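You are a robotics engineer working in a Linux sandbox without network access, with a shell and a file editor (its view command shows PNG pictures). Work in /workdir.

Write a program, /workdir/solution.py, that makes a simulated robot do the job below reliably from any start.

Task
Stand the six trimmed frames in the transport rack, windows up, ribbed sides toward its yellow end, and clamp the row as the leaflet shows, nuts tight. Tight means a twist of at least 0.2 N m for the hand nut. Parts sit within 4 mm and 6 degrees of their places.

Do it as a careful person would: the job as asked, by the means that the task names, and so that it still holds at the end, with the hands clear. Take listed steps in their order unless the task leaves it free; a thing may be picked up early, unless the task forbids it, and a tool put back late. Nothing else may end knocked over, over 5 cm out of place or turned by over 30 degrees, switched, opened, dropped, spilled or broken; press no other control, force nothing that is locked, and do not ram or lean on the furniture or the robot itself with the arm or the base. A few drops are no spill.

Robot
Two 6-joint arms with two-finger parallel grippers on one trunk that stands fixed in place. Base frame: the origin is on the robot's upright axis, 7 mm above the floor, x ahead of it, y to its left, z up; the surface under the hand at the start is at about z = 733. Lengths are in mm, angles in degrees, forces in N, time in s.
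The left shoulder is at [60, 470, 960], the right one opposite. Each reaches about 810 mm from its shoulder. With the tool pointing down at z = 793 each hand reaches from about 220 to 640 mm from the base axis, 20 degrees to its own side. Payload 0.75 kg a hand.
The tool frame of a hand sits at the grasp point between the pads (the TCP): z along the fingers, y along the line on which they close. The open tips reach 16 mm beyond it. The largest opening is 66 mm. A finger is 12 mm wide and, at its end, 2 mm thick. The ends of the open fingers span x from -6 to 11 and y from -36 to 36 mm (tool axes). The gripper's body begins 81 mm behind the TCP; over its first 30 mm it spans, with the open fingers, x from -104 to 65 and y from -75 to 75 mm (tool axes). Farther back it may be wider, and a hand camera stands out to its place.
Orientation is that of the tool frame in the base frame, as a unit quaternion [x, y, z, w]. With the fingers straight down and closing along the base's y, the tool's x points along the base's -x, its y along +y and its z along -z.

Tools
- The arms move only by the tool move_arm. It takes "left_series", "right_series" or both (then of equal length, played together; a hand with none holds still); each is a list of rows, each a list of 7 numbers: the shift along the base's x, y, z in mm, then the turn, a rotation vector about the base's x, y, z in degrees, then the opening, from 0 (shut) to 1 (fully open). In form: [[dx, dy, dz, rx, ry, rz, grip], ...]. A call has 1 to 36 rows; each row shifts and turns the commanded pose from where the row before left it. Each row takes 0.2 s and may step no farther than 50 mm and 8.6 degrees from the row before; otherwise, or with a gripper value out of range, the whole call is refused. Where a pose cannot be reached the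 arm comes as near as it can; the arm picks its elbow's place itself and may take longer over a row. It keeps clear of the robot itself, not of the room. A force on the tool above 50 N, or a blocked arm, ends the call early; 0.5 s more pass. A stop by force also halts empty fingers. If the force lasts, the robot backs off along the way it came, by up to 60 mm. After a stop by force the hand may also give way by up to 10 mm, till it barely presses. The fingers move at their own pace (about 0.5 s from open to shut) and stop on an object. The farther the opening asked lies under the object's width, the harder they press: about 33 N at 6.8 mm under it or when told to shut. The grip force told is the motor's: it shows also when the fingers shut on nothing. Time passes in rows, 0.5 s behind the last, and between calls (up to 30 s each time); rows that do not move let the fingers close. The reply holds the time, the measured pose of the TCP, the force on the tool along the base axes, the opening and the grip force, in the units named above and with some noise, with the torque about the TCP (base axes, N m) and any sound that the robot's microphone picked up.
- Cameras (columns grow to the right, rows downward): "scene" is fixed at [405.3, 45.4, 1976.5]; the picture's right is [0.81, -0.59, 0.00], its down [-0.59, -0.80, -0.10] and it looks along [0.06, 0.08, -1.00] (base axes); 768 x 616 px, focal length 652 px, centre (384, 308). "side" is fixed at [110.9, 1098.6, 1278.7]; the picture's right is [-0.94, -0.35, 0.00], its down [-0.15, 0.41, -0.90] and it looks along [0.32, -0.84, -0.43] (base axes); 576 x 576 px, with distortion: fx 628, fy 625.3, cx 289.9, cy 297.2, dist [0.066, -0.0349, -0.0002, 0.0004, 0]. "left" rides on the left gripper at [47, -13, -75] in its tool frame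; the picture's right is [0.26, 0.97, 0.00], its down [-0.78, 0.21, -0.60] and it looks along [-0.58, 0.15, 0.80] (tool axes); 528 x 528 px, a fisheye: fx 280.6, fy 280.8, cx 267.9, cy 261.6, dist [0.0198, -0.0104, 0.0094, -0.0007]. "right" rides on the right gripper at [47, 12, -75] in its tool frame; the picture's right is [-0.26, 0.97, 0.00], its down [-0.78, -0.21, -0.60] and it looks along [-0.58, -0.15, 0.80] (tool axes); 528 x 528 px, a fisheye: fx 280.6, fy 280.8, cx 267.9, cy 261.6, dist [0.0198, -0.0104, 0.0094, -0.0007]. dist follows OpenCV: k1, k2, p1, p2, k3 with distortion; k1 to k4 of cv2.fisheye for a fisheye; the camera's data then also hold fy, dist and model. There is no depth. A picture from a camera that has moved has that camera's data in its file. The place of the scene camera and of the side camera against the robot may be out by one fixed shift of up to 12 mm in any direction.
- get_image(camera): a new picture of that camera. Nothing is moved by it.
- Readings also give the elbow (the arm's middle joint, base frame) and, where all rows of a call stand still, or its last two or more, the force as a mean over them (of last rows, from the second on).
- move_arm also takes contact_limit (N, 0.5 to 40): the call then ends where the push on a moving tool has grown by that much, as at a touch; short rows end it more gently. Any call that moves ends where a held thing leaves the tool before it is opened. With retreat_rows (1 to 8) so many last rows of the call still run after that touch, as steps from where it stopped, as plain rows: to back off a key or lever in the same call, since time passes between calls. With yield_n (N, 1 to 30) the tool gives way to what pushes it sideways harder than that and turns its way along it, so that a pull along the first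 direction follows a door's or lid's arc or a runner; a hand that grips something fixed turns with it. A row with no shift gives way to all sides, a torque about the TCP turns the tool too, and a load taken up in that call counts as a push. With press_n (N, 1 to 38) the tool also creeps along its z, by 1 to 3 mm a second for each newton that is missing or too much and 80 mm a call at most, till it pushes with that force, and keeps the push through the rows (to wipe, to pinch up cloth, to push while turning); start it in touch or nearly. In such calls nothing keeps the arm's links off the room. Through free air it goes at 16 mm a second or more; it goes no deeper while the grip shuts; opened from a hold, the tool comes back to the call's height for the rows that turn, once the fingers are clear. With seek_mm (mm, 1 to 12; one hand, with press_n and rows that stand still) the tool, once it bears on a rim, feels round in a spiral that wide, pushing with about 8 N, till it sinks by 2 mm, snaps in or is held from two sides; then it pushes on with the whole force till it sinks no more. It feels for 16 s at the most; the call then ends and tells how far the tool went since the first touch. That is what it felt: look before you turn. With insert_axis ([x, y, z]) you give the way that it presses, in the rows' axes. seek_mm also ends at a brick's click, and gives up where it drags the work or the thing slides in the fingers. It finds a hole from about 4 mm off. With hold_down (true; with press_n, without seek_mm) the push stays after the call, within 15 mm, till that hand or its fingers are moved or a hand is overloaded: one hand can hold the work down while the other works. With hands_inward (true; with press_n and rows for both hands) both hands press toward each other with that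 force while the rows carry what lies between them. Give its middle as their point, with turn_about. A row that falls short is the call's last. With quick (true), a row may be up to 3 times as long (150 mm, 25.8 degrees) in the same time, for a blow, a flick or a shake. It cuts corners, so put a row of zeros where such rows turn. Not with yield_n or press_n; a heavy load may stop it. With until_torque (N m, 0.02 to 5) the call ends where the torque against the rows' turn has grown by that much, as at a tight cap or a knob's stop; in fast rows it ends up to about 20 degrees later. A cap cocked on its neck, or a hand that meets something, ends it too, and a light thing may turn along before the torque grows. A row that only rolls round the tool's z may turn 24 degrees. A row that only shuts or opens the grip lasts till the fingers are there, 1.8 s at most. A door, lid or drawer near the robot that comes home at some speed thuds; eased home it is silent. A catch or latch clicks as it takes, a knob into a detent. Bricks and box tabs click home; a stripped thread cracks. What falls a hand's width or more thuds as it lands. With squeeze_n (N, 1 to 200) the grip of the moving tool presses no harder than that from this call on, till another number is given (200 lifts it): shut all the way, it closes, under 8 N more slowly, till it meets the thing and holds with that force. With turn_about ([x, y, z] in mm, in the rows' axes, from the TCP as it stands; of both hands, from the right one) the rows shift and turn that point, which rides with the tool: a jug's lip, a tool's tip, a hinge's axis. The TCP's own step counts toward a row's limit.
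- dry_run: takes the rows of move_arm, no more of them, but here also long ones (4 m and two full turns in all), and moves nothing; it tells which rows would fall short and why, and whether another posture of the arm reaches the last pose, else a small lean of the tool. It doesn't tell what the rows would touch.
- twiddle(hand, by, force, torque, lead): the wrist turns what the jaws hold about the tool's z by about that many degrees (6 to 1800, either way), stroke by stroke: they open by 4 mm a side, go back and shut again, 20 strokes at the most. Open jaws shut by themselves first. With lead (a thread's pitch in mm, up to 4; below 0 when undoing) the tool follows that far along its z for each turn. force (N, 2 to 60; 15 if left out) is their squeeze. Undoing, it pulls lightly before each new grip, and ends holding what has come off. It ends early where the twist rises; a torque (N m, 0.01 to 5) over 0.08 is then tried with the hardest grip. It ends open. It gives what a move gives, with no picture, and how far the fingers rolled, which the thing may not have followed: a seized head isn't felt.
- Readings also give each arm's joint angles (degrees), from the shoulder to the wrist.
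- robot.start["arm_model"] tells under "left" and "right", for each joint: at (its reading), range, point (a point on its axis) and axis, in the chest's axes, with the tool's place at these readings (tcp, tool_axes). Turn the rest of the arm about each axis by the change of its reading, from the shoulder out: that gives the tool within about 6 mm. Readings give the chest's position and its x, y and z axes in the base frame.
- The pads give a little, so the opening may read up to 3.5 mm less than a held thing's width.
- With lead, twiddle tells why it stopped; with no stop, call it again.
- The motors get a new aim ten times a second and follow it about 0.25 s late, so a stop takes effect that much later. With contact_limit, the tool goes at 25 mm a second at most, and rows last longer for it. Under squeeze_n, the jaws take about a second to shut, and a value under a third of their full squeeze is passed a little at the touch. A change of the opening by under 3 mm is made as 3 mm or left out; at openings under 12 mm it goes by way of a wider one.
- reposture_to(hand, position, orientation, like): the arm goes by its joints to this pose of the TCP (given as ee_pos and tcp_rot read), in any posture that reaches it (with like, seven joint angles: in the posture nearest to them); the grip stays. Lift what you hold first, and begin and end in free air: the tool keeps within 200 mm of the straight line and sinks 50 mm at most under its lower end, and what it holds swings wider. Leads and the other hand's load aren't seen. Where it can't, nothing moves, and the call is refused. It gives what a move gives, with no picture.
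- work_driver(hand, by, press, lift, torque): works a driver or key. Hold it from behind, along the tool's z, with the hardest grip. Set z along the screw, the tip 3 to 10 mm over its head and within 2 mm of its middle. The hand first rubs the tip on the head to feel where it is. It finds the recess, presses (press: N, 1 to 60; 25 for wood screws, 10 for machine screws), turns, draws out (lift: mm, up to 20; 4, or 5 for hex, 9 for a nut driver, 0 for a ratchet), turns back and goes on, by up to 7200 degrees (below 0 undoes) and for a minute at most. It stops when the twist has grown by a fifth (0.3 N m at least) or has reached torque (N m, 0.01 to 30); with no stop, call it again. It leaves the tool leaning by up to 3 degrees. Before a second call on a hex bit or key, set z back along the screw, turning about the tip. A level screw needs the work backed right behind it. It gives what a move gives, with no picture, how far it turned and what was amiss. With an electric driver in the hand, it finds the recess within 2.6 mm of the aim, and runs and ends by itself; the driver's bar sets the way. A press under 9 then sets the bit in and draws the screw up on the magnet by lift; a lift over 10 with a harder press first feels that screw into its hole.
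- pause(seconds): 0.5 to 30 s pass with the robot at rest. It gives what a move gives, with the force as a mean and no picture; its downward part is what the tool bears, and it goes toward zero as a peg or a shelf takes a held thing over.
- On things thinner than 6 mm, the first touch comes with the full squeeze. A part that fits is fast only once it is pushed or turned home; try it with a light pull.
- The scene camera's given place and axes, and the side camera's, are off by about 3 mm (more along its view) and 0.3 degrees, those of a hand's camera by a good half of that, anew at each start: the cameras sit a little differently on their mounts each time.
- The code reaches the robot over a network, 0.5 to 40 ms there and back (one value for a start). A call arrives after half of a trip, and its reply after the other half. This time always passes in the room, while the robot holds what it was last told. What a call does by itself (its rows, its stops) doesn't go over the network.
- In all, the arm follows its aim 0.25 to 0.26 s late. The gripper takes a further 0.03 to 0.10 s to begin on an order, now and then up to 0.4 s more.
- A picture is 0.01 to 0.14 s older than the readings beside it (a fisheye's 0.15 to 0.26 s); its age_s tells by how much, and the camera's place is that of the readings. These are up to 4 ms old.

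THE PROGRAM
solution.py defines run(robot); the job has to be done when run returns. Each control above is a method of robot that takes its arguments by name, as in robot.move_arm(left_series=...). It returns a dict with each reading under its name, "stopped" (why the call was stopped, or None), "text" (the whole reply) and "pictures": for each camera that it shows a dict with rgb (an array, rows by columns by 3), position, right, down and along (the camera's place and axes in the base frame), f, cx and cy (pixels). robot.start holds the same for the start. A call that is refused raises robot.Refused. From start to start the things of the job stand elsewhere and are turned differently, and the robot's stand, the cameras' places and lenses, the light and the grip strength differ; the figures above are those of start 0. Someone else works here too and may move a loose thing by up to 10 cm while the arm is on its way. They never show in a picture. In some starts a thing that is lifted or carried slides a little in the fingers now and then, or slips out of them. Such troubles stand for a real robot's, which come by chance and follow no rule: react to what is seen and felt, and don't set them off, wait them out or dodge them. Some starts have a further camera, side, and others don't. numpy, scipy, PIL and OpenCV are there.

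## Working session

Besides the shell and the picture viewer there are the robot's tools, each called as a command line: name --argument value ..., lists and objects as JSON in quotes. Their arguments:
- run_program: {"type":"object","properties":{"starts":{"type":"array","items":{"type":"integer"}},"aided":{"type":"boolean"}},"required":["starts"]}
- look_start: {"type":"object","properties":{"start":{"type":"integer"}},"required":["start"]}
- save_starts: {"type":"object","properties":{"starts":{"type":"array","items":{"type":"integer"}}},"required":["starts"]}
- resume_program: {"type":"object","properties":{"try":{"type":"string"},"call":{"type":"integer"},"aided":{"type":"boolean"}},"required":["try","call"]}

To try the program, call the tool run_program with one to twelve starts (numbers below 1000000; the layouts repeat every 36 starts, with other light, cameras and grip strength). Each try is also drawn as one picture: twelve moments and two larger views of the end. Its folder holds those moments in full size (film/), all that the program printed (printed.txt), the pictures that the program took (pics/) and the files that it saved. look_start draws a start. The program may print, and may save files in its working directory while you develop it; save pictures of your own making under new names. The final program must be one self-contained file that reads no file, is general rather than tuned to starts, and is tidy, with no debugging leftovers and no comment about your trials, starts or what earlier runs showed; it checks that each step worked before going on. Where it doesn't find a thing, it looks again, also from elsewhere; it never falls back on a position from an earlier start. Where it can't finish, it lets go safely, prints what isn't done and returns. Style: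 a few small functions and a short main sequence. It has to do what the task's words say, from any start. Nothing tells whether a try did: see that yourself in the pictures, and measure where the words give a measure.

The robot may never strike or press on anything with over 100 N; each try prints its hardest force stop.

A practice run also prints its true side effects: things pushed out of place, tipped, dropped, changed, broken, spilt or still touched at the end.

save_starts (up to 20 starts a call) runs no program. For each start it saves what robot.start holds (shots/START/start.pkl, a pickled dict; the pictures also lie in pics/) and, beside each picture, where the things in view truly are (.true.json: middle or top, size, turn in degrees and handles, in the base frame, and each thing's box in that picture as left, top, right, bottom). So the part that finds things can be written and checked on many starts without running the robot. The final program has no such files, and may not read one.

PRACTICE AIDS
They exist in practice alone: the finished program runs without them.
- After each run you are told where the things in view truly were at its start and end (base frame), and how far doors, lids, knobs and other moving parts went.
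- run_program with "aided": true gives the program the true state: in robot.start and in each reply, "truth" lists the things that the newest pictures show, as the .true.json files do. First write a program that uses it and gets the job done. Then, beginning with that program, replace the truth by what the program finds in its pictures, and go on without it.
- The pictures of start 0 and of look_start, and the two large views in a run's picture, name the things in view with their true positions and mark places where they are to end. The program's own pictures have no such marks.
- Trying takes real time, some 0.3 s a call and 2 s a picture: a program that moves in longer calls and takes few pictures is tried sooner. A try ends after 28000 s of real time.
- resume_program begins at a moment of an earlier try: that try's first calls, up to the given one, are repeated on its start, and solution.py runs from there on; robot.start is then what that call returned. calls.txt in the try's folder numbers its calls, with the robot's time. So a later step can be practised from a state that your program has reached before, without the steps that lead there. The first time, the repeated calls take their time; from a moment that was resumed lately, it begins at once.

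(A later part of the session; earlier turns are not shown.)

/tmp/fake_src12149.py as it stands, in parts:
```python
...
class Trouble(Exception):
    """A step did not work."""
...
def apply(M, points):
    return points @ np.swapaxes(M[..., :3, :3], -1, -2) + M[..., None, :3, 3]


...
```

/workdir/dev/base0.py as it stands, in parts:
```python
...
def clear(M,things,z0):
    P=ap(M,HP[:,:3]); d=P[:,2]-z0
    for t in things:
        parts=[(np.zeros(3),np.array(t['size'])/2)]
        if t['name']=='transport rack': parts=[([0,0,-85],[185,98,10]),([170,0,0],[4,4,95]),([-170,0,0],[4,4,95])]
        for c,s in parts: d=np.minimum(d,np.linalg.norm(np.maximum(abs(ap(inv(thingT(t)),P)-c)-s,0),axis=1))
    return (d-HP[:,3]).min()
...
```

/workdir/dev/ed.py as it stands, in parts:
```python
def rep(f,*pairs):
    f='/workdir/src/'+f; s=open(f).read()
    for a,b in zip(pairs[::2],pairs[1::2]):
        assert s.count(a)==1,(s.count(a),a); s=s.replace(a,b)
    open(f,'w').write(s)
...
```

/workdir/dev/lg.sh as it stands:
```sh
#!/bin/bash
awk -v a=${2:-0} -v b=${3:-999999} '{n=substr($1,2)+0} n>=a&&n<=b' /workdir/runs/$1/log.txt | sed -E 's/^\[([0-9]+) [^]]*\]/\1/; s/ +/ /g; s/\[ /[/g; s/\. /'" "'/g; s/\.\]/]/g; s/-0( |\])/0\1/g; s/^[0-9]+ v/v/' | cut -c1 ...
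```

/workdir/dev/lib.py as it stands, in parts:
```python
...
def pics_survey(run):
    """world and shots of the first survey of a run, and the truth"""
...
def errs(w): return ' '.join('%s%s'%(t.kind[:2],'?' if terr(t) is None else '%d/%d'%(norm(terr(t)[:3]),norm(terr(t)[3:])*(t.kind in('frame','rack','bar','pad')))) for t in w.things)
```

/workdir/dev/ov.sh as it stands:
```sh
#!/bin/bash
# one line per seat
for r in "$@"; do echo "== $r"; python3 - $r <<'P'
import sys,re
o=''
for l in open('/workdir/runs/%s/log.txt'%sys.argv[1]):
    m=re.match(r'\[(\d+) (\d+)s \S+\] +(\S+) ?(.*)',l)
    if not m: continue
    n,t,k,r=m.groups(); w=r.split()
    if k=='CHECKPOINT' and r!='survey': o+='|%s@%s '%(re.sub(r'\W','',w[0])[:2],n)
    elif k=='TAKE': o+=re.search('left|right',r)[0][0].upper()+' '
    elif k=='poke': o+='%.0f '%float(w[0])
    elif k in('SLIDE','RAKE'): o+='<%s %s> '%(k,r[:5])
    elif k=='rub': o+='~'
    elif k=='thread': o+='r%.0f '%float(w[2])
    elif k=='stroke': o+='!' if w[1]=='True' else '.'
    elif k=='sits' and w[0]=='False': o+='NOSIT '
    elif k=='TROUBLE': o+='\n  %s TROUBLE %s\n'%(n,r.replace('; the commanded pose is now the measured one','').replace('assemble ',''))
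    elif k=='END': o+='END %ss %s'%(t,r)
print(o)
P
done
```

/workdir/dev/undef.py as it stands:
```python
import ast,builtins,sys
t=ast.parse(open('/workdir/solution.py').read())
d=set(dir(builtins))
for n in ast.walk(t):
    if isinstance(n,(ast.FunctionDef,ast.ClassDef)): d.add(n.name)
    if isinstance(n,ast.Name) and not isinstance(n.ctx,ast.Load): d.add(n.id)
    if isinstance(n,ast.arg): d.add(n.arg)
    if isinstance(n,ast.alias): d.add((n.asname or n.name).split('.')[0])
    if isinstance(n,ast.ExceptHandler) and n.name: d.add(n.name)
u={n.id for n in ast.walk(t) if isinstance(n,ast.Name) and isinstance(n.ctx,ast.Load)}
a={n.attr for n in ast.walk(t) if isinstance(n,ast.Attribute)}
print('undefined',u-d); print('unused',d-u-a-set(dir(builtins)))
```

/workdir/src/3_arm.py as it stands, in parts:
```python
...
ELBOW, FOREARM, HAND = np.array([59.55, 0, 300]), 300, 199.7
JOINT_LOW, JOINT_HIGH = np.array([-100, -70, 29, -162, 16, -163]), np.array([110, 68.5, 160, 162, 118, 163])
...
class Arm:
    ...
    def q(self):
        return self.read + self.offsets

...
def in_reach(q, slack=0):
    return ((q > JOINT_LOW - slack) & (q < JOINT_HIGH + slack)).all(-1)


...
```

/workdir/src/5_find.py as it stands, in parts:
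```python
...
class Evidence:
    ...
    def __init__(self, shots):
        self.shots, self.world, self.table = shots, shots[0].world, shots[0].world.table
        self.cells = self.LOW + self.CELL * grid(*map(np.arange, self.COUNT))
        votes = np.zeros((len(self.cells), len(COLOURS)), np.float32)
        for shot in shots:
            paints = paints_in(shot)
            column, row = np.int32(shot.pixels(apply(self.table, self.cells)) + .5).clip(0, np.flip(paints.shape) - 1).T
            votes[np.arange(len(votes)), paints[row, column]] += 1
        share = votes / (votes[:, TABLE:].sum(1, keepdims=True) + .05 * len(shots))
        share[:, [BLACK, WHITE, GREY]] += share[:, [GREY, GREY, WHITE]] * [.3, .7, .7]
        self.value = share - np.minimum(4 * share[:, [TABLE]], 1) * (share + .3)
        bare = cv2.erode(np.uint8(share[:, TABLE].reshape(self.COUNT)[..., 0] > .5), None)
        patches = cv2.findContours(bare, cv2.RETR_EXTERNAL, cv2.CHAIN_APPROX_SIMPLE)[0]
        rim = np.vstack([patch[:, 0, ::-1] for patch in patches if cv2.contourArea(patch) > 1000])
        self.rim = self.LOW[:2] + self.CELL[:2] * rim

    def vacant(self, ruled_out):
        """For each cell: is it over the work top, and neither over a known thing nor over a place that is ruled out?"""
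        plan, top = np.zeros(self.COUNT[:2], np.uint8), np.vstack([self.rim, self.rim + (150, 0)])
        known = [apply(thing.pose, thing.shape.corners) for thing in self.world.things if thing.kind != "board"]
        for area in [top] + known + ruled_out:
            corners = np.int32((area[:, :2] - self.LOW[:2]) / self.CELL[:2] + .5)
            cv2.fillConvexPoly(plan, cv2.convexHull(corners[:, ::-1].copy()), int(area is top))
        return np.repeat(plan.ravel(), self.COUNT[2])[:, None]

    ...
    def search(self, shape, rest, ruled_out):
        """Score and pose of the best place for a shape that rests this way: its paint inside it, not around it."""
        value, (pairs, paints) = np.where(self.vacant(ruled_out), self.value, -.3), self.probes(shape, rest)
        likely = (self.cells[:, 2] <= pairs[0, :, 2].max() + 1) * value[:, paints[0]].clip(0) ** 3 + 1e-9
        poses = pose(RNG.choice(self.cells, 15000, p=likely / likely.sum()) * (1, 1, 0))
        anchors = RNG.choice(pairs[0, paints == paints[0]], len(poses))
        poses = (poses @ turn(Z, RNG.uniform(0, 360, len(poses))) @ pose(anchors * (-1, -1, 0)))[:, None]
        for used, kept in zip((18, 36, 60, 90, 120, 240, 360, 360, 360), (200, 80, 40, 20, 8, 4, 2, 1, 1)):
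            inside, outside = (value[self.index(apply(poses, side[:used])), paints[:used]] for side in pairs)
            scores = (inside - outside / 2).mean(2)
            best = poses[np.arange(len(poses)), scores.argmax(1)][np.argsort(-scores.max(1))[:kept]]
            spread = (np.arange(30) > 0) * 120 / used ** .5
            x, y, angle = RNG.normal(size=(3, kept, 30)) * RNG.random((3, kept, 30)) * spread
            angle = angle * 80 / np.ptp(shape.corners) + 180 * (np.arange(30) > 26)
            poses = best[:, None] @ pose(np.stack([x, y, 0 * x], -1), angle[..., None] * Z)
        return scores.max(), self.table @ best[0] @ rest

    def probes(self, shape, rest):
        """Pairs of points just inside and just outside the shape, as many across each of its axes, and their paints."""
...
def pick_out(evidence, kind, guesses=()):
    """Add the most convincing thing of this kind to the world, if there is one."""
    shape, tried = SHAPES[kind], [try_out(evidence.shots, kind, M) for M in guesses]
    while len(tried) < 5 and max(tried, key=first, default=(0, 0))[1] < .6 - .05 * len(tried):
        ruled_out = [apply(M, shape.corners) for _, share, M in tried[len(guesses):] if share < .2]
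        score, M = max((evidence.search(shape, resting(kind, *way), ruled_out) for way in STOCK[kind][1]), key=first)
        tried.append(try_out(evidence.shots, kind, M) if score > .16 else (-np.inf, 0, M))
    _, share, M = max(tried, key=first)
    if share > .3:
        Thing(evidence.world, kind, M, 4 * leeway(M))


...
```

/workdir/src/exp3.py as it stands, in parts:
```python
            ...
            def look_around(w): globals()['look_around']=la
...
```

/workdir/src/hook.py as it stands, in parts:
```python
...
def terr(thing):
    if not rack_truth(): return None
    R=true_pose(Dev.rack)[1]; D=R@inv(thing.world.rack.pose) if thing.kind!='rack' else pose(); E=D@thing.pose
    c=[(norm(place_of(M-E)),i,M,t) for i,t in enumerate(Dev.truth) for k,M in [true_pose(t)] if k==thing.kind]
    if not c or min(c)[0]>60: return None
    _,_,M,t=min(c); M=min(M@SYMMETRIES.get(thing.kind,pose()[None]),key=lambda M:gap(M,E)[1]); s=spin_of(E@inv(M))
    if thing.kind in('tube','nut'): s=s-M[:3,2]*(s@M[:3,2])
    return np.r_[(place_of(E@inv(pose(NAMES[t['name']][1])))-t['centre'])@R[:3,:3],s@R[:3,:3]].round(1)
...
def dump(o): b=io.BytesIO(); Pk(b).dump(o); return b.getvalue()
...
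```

```bash
cd /workdir && cp -r src bak/src9 && cd src && PYTHONPATH=../dev python3 - <<'E'
from ed import *
rep('5_find.py',
'''        rim = np.vstack([patch[:, 0, ::-1] for patch in patches if cv2.contourArea(patch) > 1000])
        self.rim = self.LOW[:2] + self.CELL[:2] * rim
''','''        rims = [patch[:, 0, ::-1] for patch in patches if cv2.contourArea(patch) > 1000]
        if not rims:
            raise Trouble("the table is not to be seen")
        self.rim = self.LOW[:2] + self.CELL[:2] * np.vstack(rims)
''',
'def vacant(self, ruled_out):','def vacant(self, ruled_out, overhang):',
'self.rim + (150, 0)','self.rim + (overhang, 0)',
'''        value, (pairs, paints) = np.where(self.vacant(ruled_out), self.value, -.3), self.probes(shape, rest)
''','''        value = np.where(self.vacant(ruled_out, 150 if shape is SHAPES["leaflet"] else 15), self.value, -.3)
        pairs, paints = self.probes(shape, rest)
''',
'''        ruled_out = [apply(M, shape.corners) for _, share, M in tried[len(guesses):] if share < .2]
''','''        ruled_out = [apply(M, shape.corners) for _, share, M in tried[len(guesses):] if share < .2 or len(tried) == 3]
''')
rep('3_arm.py',
'''    return ((q > JOINT_LOW - slack) & (q < JOINT_HIGH + slack)).all(-1)
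''','''    """Whether the joints are within their ranges, with the wrist well out from the shoulder's upright axis."""
    lean, bend = np.radians(q[..., 1]), np.radians(q[..., 2])
    out = ELBOW[0] * np.cos(lean) + ELBOW[2] * np.sin(lean) + FOREARM * np.sin(lean + bend)
    return ((q > JOINT_LOW - slack) & (q < JOINT_HIGH + slack)).all(-1) & (out > 120 - 5 * slack)
''')
E
cd .. && cat > dev/sv.py <<'E'
exec(open('/workdir/dev/lib.py').read())
_po=pick_out; _to=try_out; T=[]; P=[]
def try_out(*a):
    r=_to(*a); T.append(r); return r
def pick_out(e,kind,g=()):
    T.clear(); n=len(e.world.things); _po(e,kind,g)
    if len(e.shots)>1:
        ok=len(e.world.things)>n; er=ok and terr(e.world.things[-1]); P.append((kind[:2],max(T,key=first)[1],len(T),'-' if not ok else '?' if er is None else '' if norm(er[:3])<12 else '!'))
for r in sys.argv[1:]:
    w,shots,truth=pics_survey(r); survey=lambda w:shots; RNG=np.random.default_rng(int(os.environ.get('SEED',0))); t0=time.time(); P.clear()
    try: look_around(w); m=''
    except Trouble as e: m=str(e)
    print(r,errs(w),m,'%.0fs'%(time.time()-t0),'\n    ',*['%s%.2f%s'%(k,s,f) for k,s,n,f in P[:-16] if s<.55 or f and k!='le'],'|',*['%s%.2f%s'%(k,s,f) for k,s,n,f in P[-16:] if s<.65 or f and k!='le'],flush=True)
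    w.robot=None; pickle.dump((w,shots,truth),open('/tmp/sv_%s.pkl'%r,'wb')) if os.environ.get('KEEP') else 0
E
(python3 dev/sv.py $(ls runs | grep -E '^03[12]_') > /tmp/sv1.txt 2>&1 &) ; echo truth > dev/resume.txt; echo 2 > dev/looks.txt; ./mk.sh hook.py exp3.py; python3 dev/undef.py; cat runs/032_start414/printed.txt | head -20; sed -n '690,700p' runs/032_start414/calls.txt
```

```text
undefined set()
unused {'persistent_id', 'files', '__getattr__', 'persistent_load', '_'}
Trouble: a bar does not go in
Trouble: a bar does not go in
Trouble: a bar does not go in
Trouble: a bar does not go in
Trouble: a bar does not go in
Trouble: a bar does not go in
The row is clamped.
690 1467.9 s pause
691 1467.9 s get_image
692 1470.2 s move_arm
693 1473.8 s move_arm
694 1475.1 s move_arm
695 1476.1 s pause
696 1476.1 s get_image
697 1483.7 s move_arm
698 1488.5 s move_arm
699 1490.6 s move_arm
700 1491.6 s pause
```

resume_program --try "032_start414" --call 696 --aided true

```text
start 414: the program ran to its end; ended at 2830 s after 820 calls; force stops 0; side effects: none; picture: runs/042_start414/film.png
truly, at the start (base frame, mm): transport rack middle [483.0, -93.0, 834.0], turned -101.0 degrees; trimmed frame middle [589.0, 147.0, 814.0], turned -9.0 degrees; trimmed frame middle [548.0, 222.0, 814.0], turned 169.0 degrees; trimmed frame middle [584.0, 302.0, 814.0], turned -14.0 degrees; trimmed frame middle [684.0, 380.0, 814.0], turned 149.0 degrees; trimmed frame middle [316.0, -364.0, 757.0], turned -5.0 degrees; trimmed frame middle [576.0, -501.0, 757.0], turned -22.0 degrees; foam pad middle [389.0, 92.0, 784.0], turned -12.0 degrees; spacer tube middle [413.0, 370.0, 827.0], turned -119.0 degrees; foam pad middle [343.0, -107.0, 784.0],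 turned -14.0 degrees; spacer tube middle [384.0, 317.0, 827.0], turned -119.0 degrees; hold-down bar middle [310.0, 68.0, 747.0], turned 83.0 degrees; hand nut middle [518.0, 465.0, 747.0], turned 174.0 degrees; hand nut middle [653.0, 68.0, 747.0], turned 145.0 degrees; red knob middle [563.0, 780.0, 749.0], turned -101.0 degrees; brown sample box left front ear middle [535.0, 965.0, 740.0], turned to -0.0 degrees (shut 90.0, open 0.0)
truly, at the end (base frame, mm): transport rack middle [485.0, -93.0, 834.0], turned -101.0 degrees; trimmed frame middle [497.0, 12.0, 827.0], turned -11.0 degrees; trimmed frame middle [489.0, -29.0, 827.0], turned -11.0 degrees; trimmed frame middle [481.0, -71.0, 827.0], turned -11.0 degrees; trimmed frame middle [474.0, -111.0, 827.0], turned -11.0 degrees; trimmed frame middle [466.0, -153.0, 827.0], turned -11.0 degrees; trimmed frame middle [459.0, -194.0, 827.0], turned -11.0 degrees; foam pad middle [510.0, 44.0, 797.0], turned 79.0 degrees; spacer tube middle [453.0, -258.0, 830.0], turned -35.0 degrees; foam pad middle [459.0, -229.0, 797.0], turned -101.0 degrees; spacer tube middle [517.0, 72.0, 830.0], turned -155.0 degrees; hold-down bar middle [485.0, -93.0, 910.0], turned 79.0 degrees; hand nut middle [516.0, 72.0, 926.0], turned 12.0 degrees; hand nut middle [453.0, -258.0, 926.0], turned -131.0 degrees; spacer block middle [310.0, -901.0, 765.0], turned -101.0 degrees
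truly, parts that move: brown sample box left front ear turns from 90 (shut) to 0 (open) degrees: -0 at the start, -0 to -0 on the way, -0 at the end
The row is clamped.
```

```bash
cd /workdir; dev/ov.sh 042_start414; W=170 dev/lg.sh 042_start414 0 190; cat /tmp/sv1.txt; cat dev/pm.py dev/pq.py dev/ps.py
```

```text
== 042_start414
|fr@55 R -0 |ba@102 R ~1 |nu@159 L ~-0 r-7 |nu@211 L R ~0 r-4 |ti@293 .................!!!|ti@581 .......!!|ti@795 .!END 2830s cpu 139
2 CHECKPOINT survey
v0055_1 look_around s rack 0.70 moved 2.4 0.1 err [0.2 0.2 2.4 0 0 -0.1]
55 FOUND ra2/0 fr1/0 fr1/0 fr1/0 fr1/0 fr3/0 pa1/0 tu0/0 pa1/0 tu1/0 fr1/1 ba1/0 nu6/0 nu6/0 le25/0 bo4/0
55 CHECKPOINT ('frame', 105.0)
61 try 78 0.75
61 try 9 0.38
v0061_2 examine rl frame 0.92 moved 0.5 0.4 err [-0.3 1.2 -0.7 -1.9 0.4 1.1]
61 TAKE frame [456 -188 838] right at[0 57 -10] z[0.1 -0.2 -1 ] y[0.2 1 -0.1] c0.8 [42 34 72 -12 77 54]
v0066_3 approach r frame 0.94 moved 0.4 0.5 err [-0.4 1.2 -0.7 -1.6 0.3 0.8]
v0072_4 take r frame 0.95 moved 1.2 0.7 err [-0.7 1.1 -0.7 -1.7 0.2 0.5]
72 taken open 15.7 off [-0.2 -0.6 -1.1] [-0.3 0.3 0.4]
72 INSERT right [38 28 83 -8 63 52]
v0084_5 insert llr rack 0.76 moved 0.1 0.1 err [-2 2 0.1 0 0 -0.2]
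v0084_6 insert llr frame 0.75 moved 0.2 0.1 err [0 1.3 0.2 -0.7 -0.4 0.6]
90 poke -0.0 [-1.7 2.2]
v0102_7 sits rl rack 0.78 moved 0.3 0.2 err [-2 2.3 0.2 0 0 -0.4]
v0102_8 sits rl frame 0.85 moved 0.1 0.1 err [-0.2 0.5 -0.3 -0.2 -0.2 0.1]
102 sits True [103.4 1.4 87.7] true [103.6 0.9 88 ] 90 90.0
102 FILLED frame cpu 66 mem 321
102 CHECKPOINT ('bar', 0.0)
v0111_9 examine lr bar 1.00 moved 0.7 0.1 err [1.8 -2.7 0 0 0 0.4]
111 TAKE bar [311 70 747] right at[0 0 3] z[0 0.2 -1 ] y[-1 0.1 0 ] c1.6 [64 57 56 4 58 -21]
v0117_0 approach r bar 1.00 moved 0.3 0.2 err [2 -3.4 0 0 0 0.3]
v0123_1 take r bar 1.00 moved 0.9 0.3 err [1.5 -3.7 -0.8 0.7 -0.8 0.6]
123 taken open 29.9 off [0 -1.3 -0.2] [-0.2 -0.2 0.1]
123 INSERT right [39 42 54 7 77 -42]
v0136_2 insert llr rack 0.81 moved 1.7 0.1 err [-1.4 1.8 0.3 0 0 -0.5]
v0136_3 insert llr bar 0.88 moved 0.4 0.7 err [-1.5 -0.3 0.4 1.4 0.1 1 ]
145 rub
147 poke 0.8 [-1.4 0.5]
v0159_4 sits lr rack 0.81 moved 0.6 0.0 err [-1.9 1.7 0.3 0 0 -0.4]
v0159_5 sits lr bar 0.80 moved 0.6 0.2 err [-2 0.7 0.3 0.4 -0.1 0.1]
159 sits True [-2 0.7 171.3] true [0 0 171] 0 180.0
159 FILLED bar cpu 84 mem 321
159 CHECKPOINT ('nut', -168.0)
v0166_6 examine ll nut 0.95 moved 1.1 0.0 err [-0.8 -6.4 0 0 0 0 ]
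166 TAKE nut [518 468 747] left at[0 0 2] z[0.3 0 -1 ] y[0.1 1 0 ] c1.7 [-1 32 108 4 25 -11]
v0172_7 approach l nut 0.97 moved 0.3 0.0 err [-0.7 -6.7 0 0 0 0 ]
v0178_8 take l nut 0.99 moved 1.2 0.4 err [0.2 -5.5 -0.5 -0.4 0.2 0 ]
178 taken open 28.7 off [0.5 0.4 0.3] [-0.1 -0.3 0.2]
178 INSERT left [43 44 45 -5 76 18]
v0190_9 insert rrl rack 0.79 moved 0.4 0.1 err [-1.3 1.5 0.2 0 0 -0.5]
v0190_0 insert rrl nut 0.97 moved 0.2 0.1 err [-1.7 -1.5 -0.7 0.1 0.1 0 ]
031_start75 ra9/0 le? ba1/0 pa0/0 pa1/0 bo2/0 nu1/0 nu1/0 tu2/0 tu2/0 fr2/0 fr0/0 fr0/0 fr0/0 fr2/0 fr1/0  47s 
     bo0.42 nu0.49 nu0.45 nu0.46 fr0.53 | bo0.62 nu0.55 fr0.60 fr0.59
031_start76 ra2/0 le? ba2/0 pa1/0 pa2/0 bo? nu3/0 nu1/0 tu2/0 tu2/0 fr2/0 fr3/0 fr1/0 fr2/0 fr2/0 fr1/0  52s 
     bo0.50? bo0.78? bo0.83? fr0.46 fr0.52 | bo0.83?
031_start80 ra2/0 le? ba1/0 pa1/0 pa2/0 bo? nu0/0 nu2/0 tu1/0 tu1/0 fr3/0 fr3/0 fr0/0 fr0/0 fr1/0 fr0/0  50s 
     bo0.57? bo0.91? bo0.90? fr0.54 | bo0.90?
031_start82 ra2/0 ba1/0 pa1/0 bo1/0 nu0/0 nu1/0 le? pa1/0 tu1/0 tu1/0 fr3/0 fr2/0 fr1/0 fr0/0 fr1/0 fr1/0  52s 
     bo0.51 pa0.52 nu0.48 fr0.54 | fr0.58 pa0.64 bo0.62 nu0.56 fr0.60
031_start85 ra8/0 le? ba1/0 pa1/0 pa1/0 bo1/0 nu2/0 nu2/0 tu1/0 tu1/0 fr1/0 fr1/0 fr1/0 fr1/0 fr1/0 fr1/0  51s 
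     bo0.45 fr0.53 | fr0.62 fr0.55
031_start87 ra8/0 le? ba2/0 pa0/0 pa1/0 nu2/0 bo2/0 tu2/0 tu1/0 nu2/0 fr1/0 fr1/0 fr1/0 fr1/0 fr2/0 fr2/0  48s 
     bo0.42 |
031_start88 ra7/0 le? ba1/0 pa2/0 pa0/0 bo3/0 nu3/0 nu3/0 tu5/0 tu4/0 fr2/0 fr1/0 fr2/0 fr3/0 fr4/0 fr4/0  49s 
     bo0.53 |
031_start92 ra11/0 ba2/0 pa1/0 pa2/0 bo4/0 nu2/0 nu3/0 le? tu4/0 tu4/0 fr2/0 fr2/0 fr4/0 fr3/1 fr2/0 fr4/0  47s 
     bo0.49 |
031_start96 ra8/0 ba1/0 pa1/0 bo2/0 nu2/0 nu1/0 le? pa1/0 tu1/0 tu1/0 fr1/0 fr1/0 fr0/0 fr1/0 fr1/0 fr1/0  45s 
     bo0.52 |
031_start98 ra4/0 le? ba2/0 pa2/0 pa2/0 bo3/0 nu4/0 nu3/0 tu3/0 tu3/0 fr2/0 fr2/0 fr2/0 fr3/0 fr3/1 fr3/0  46s 
     |
032_start408 ra6/0 le? ba1/0 pa1/0 pa1/0 bo1/0 nu2/0 nu3/0 tu2/0 tu2/0 fr1/0 fr1/0 fr1/0 fr2/0 fr1/0 fr1/0  47s 
     bo0.54 fr0.51 |
032_start413 ra8/0 le? ba1/0 pa1/0 pa2/0 bo3/0 nu3/0 nu1/0 tu2/0 tu2/0 fr2/0 fr4/0 fr2/0 fr2/0 fr1/0 fr3/0  45s 
     |
032_start414 ra3/0 le? ba1/0 pa1/0 pa1/0 bo? nu2/0 nu1/0 tu0/0 tu1/0 fr2/0 fr2/0 fr0/0 fr1/0 fr1/0 fr1/0  45s 
     bo0.57? bo0.91? bo0.91? | bo0.91?
032_start415 ra4/0 le? ba2/0 pa2/0 pa1/0 bo4/0 nu3/0 nu4/0 tu5/0 tu4/0 fr5/0 fr5/1 fr2/0 fr3/1 fr4/0 fr3/0  43s 
     bo0.43 fr0.50 | fr0.55
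032_start418 ra7/0 ba1/0 pa1/0 pa1/0 bo2/0 nu2/0 nu2/0 le? tu2/0 tu2/0 fr1/0 fr0/0 fr2/0 fr1/0 fr1/0 fr1/0  44s 
     bo0.47 fr0.50 | nu0.63 nu0.61 tu0.64 tu0.64
032_start419 ra8/0 le? ba2/0 pa2/0 pa1/0 bo? nu3/0 nu6/0 tu5/0 tu5/0 fr3/0 fr3/0 fr4/0 fr5/0 fr4/0 fr3/0  41s 
     bo0.56? bo0.88? bo0.84? fr0.47 | bo0.84?
032_start421 ra10/1 ba2/0 pa1/0 pa1/0 bo2/0 nu3/0 nu3/0 le? tu2/0 tu1/0 fr3/0 fr2/0 fr2/0 fr2/0 fr2/0 fr1/0  38s 
     |
032_start423 ra8/0 le27/0 ba2/0 pa2/0 bo4/0 nu4/0 nu4/0 pa1/0 tu4/0 tu3/0 fr1/0 fr2/0 fr3/0 fr4/0 fr4/0 fr3/0  39s 
     bo0.43 fr0.47 fr0.54 | fr0.54
032_start424 ra3/0 le? ba1/0 pa0/0 pa1/0 bo1/0 nu1/0 nu0/0 tu1/0 tu1/0 fr1/0 fr1/0 fr3/0 fr1/0 fr1/0 fr1/0  39s 
     bo0.55 fr0.50 fr0.53 |
032_start426 ra7/0 le28/0 ba1/0 pa0/0 pa1/0 bo3/0 nu1/0 nu4/0 tu3/0 tu2/0 fr0/0 fr2/0 fr1/0 fr2/0 fr2/0 fr2/0  39s 
     bo0.50 | tu0.62
import sys,glob,os
r,a,b=sys.argv[1],int(sys.argv[2]),int(sys.argv[3])
P=sorted((int(os.path.basename(f).split('_')[0]),os.path.basename(f)[:-4]) for f in glob.glob(f'/workdir/runs/{r}/pics/*.png')); P=[p for p in P if p[0]>0]; k=0; t0=0
for l in open(f'/workdir/runs/{r}/calls.txt'):
    w=l.split()
    if not w[0].isdigit(): continue
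    cur=P[min(k,len(P)-1)]
    if a<=cur[0]<=b and w[3]!='pause': print(w[0]+':'+('['+cur[1]+']' if w[3]=='get_image' else '%.1f'%(float(w[1])-t0)+('' if w[3]=='move_arm' else w[3])),end=' ')
    k+=w[3]=='get_image'; t0=float(w[1])
print()
exec(open('/workdir/dev/lib.py').read())
r,a,b=sys.argv[1],int(sys.argv[2]),int(sys.argv[3]); w=World(FR(0))
for f in sorted(glob.glob(f'/workdir/runs/{r}/pics/*.json'),key=lambda f:int(os.path.basename(f).split('_')[0])):
    n,c=os.path.basename(f)[:-5].split('_')
    if a<=int(n)<=b and c in('left','right'):
        d=json.load(open(f)); arm=w.arms[c=='right']; M=pose(d['position'],spin_of(np.transpose([d['right'],d['down'],d['along']])))@inv(arm.mount); print(n,c,place_of(M).round(),arm.ik(M).round())
import sys,glob,cv2,numpy as np,os
r,a,b=sys.argv[1],int(sys.argv[2]),int(sys.argv[3]); S=int(os.environ.get('S',400)); C=int(os.environ.get('C',4))
F=sorted((f for f in glob.glob(f'/workdir/runs/{r}/pics/*.png') if a<=int(os.path.basename(f).split('_')[0])<=b),key=lambda f:int(os.path.basename(f).split('_')[0]))
ims=[]
for f in F:
    im=cv2.resize((255*(cv2.imread(f)/255)**.6).astype(np.uint8),(S,S),interpolation=cv2.INTER_AREA); cv2.putText(im,os.path.basename(f)[:-4],(4,16),0,.55,(0,255,255),2); ims.append(im)
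ims+=[0*ims[0]]*(-len(ims)%C)
cv2.imwrite('/tmp/m.png',np.vstack([np.hstack(ims[i:i+C]) for i in range(0,len(ims),C)])); print(len(F))
```

```bash
cd /workdir && python3 dev/pm.py 032_start414 520 800 | fold -w 4000 | cut -c1-3500
```

```text
470:[521_left] 471:7.1 472:1.2 473:2.4 474:1.7 475:1.5 476:2.6 477:2.9 478:4.9 479:1.3 480:1.5 482:[533_left] 483:4.2 485:[536_left] 486:8.4 488:[540_right] 489:2.2 490:4.0 492:[544_right] 493:4.6 494:4.8 495:5.7 496:1.5 498:[550_right] 499:2.6 500:1.2 501:2.5 502:1.5 503:5.3 505:[557_right] 506:7.3 508:[560_left] 509:1.9 510:4.9 512:[565_left] 514:[567_right] 515:8.1 516:10.9 517:2.3 518:7.8 519:4.9 520:2.1 521:2.0 522:1.5 523:1.3 524:6.7 526:[579_left] 527:2.3 528:2.8 530:[584_left] 532:[586_right] 533:6.6 534:1.1 535:1.2 536:1.1 537:1.1 538:1.2 539:2.5 540:1.9 541:1.6 542:2.3 543:1.5 544:3.2 545:2.8 546:4.6 547:1.5 548:1.5 550:[604_right] 551:2.3 552:3.6 554:[608_right] 555:11.1 556:2.1 558:[612_left] 559:1.6 560:3.1 562:[617_left] 563:4.1 564:4.3 565:1.8 567:[622_left] 568:2.1 569:2.8 570:1.5 571:4.7 573:[628_left] 574:8.3 575:1.9 576:5.1 578:[633_right] 579:2.5 580:3.7 581:1.8 583:[638_right] 585:[640_left] 586:6.1 587:1.1 588:1.1 589:1.2 590:1.1 591:1.1 592:1.1 593:2.2 594:1.7 595:1.7 596:2.2 597:1.3 598:5.5 599:3.4 600:2.5 601:2.5 602:2.6 603:2.5 604:2.6 605:1.3 606:1.5 607:2.9 608:2.4 609:2.7 610:1.6 611:1.5 613:[669_left] 614:3.8 616:[672_left] 617:6.9 618:1.4 620:[676_left] 621:1.8 622:3.0 623:1.7 625:[682_left] 626:3.9 627:2.0 628:3.4 629:1.1 631:[688_left] 632:1.9 633:2.1 634:1.6 635:2.9 637:[694_left] 638:5.1 639:7.1 641:[698_left] 642:2.1 643:3.6 645:[702_right] 646:2.3 647:2.5 648:0.9 649:1.6 650:1.5 651:3.3 653:[710_right] 654:5.7 655:6.9 656:2.3 657:6.1 658:1.5 660:[718_left] 661:2.5 663:[721_left] 665:[723_right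] 666:8.8 667:1.1 668:1.1 669:1.2 670:1.1 671:1.1 672:2.2 673:1.5 674:5.7 675:1.4 676:1.5 677:5.8 678:3.1 679:3.1 680:2.8 681:3.1 682:3.1 683:3.1 684:1.6 685:1.5 686:2.9 687:2.3 688:3.1 689:1.6 691:[750_right] 692:2.3 693:3.6 694:1.3 696:[755_right] 697:7.6 698:4.8 699:2.1 701:[760_right] 702:5.4 704:[763_left] 705:7.0 706:4.4 707:2.0 708:3.6 710:[769_right] 711:2.0 712:1.5 713:1.5 714:3.2 716:[775_right] 717:2.7 718:2.0 719:3.3 720:1.7 721:4.7 723:[783_left] 724:2.3 725:4.5 727:[787_left] 729:[789_right] 
```

```bash
cd /workdir && S=330 C=6 python3 dev/ps.py 032_start414 440 760
```

```text
50
```

View /tmp/m.png

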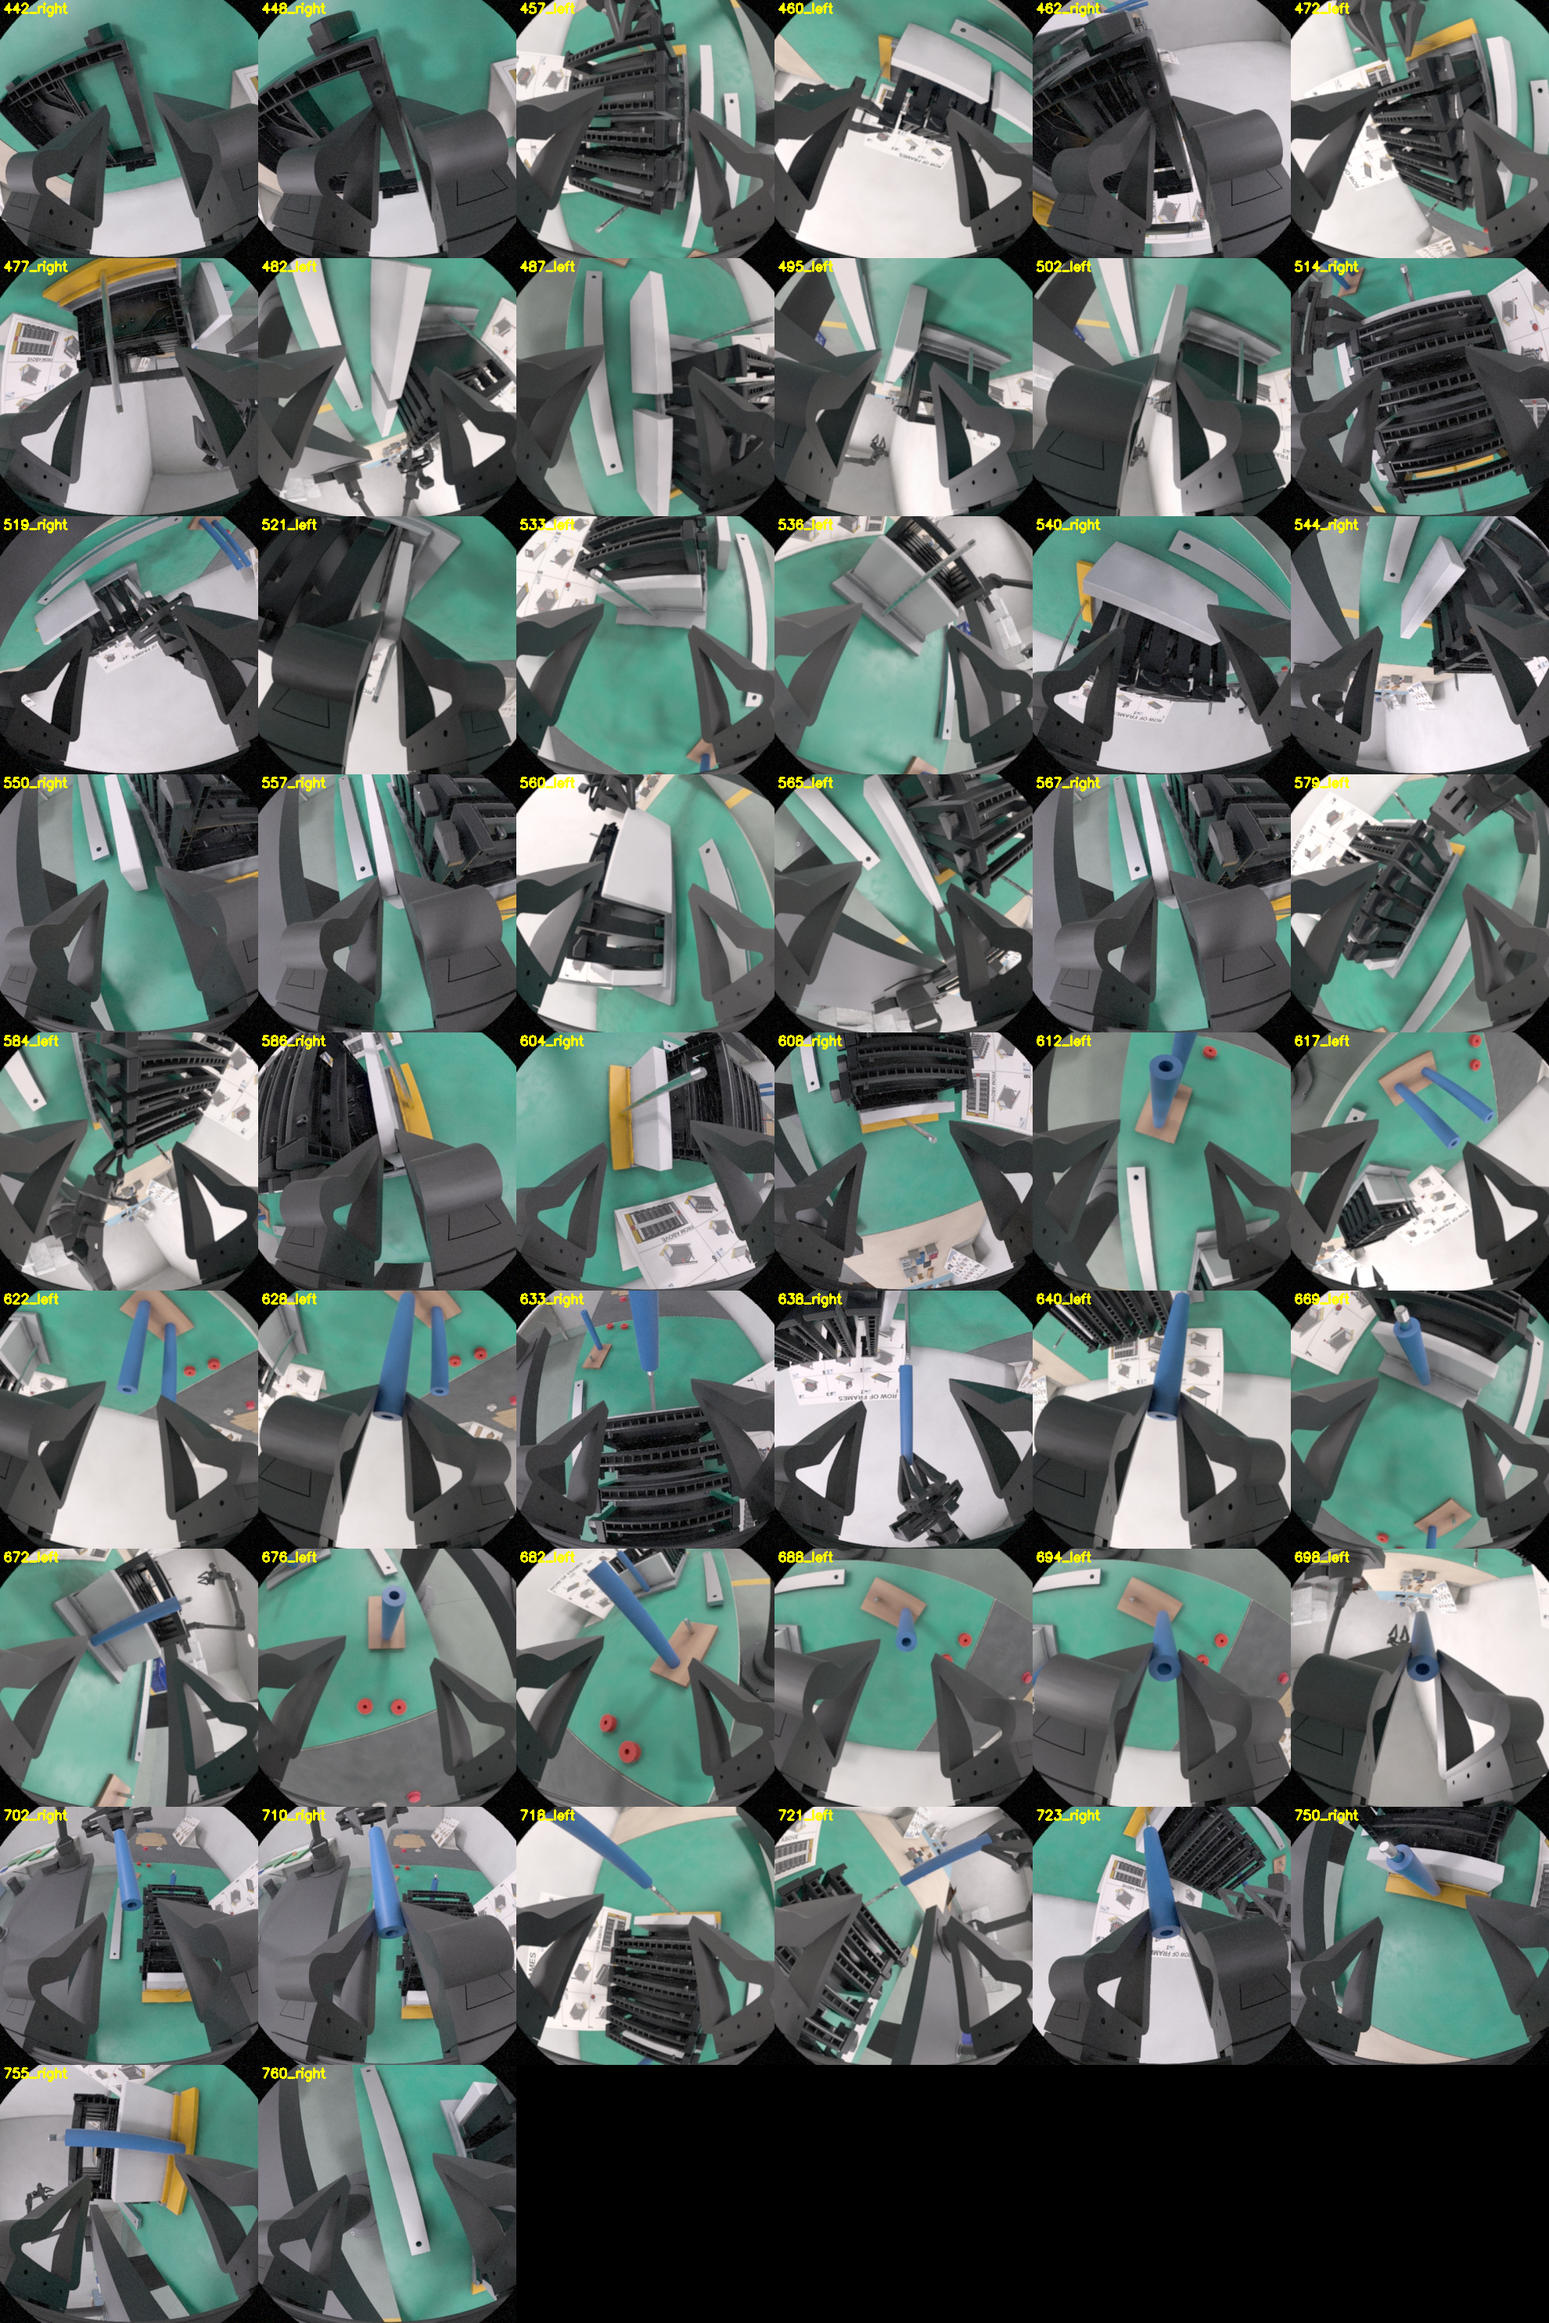

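```bash
cd /workdir && cat > dev/pz.py <<'E'
import sys,glob,cv2,numpy as np,os
r=sys.argv[1]; S=int(os.environ.get('S',660)); C=int(os.environ.get('C',3)); ims=[]
for n in sys.argv[2:]:
    f=glob.glob(f'/workdir/runs/{r}/pics/%03d_*.png'%int(n))[0]
    im=cv2.resize((255*(cv2.imread(f)/255)**.5).astype(np.uint8)[:400,40:490],(S,S*8//9),interpolation=cv2.INTER_CUBIC); cv2.putText(im,os.path.basename(f)[:-4],(4,16),0,.55,(0,255,255),2); ims.append(im)
ims+=[0*ims[0]]*(-len(ims)%C)
cv2.imwrite('/tmp/m.png',np.vstack([np.hstack(ims[i:i+C]) for i in range(0,len(ims),C)]))
E
python3 dev/pz.py 032_start414 472 477 579 584 604 608
```

```text
(no output)
```

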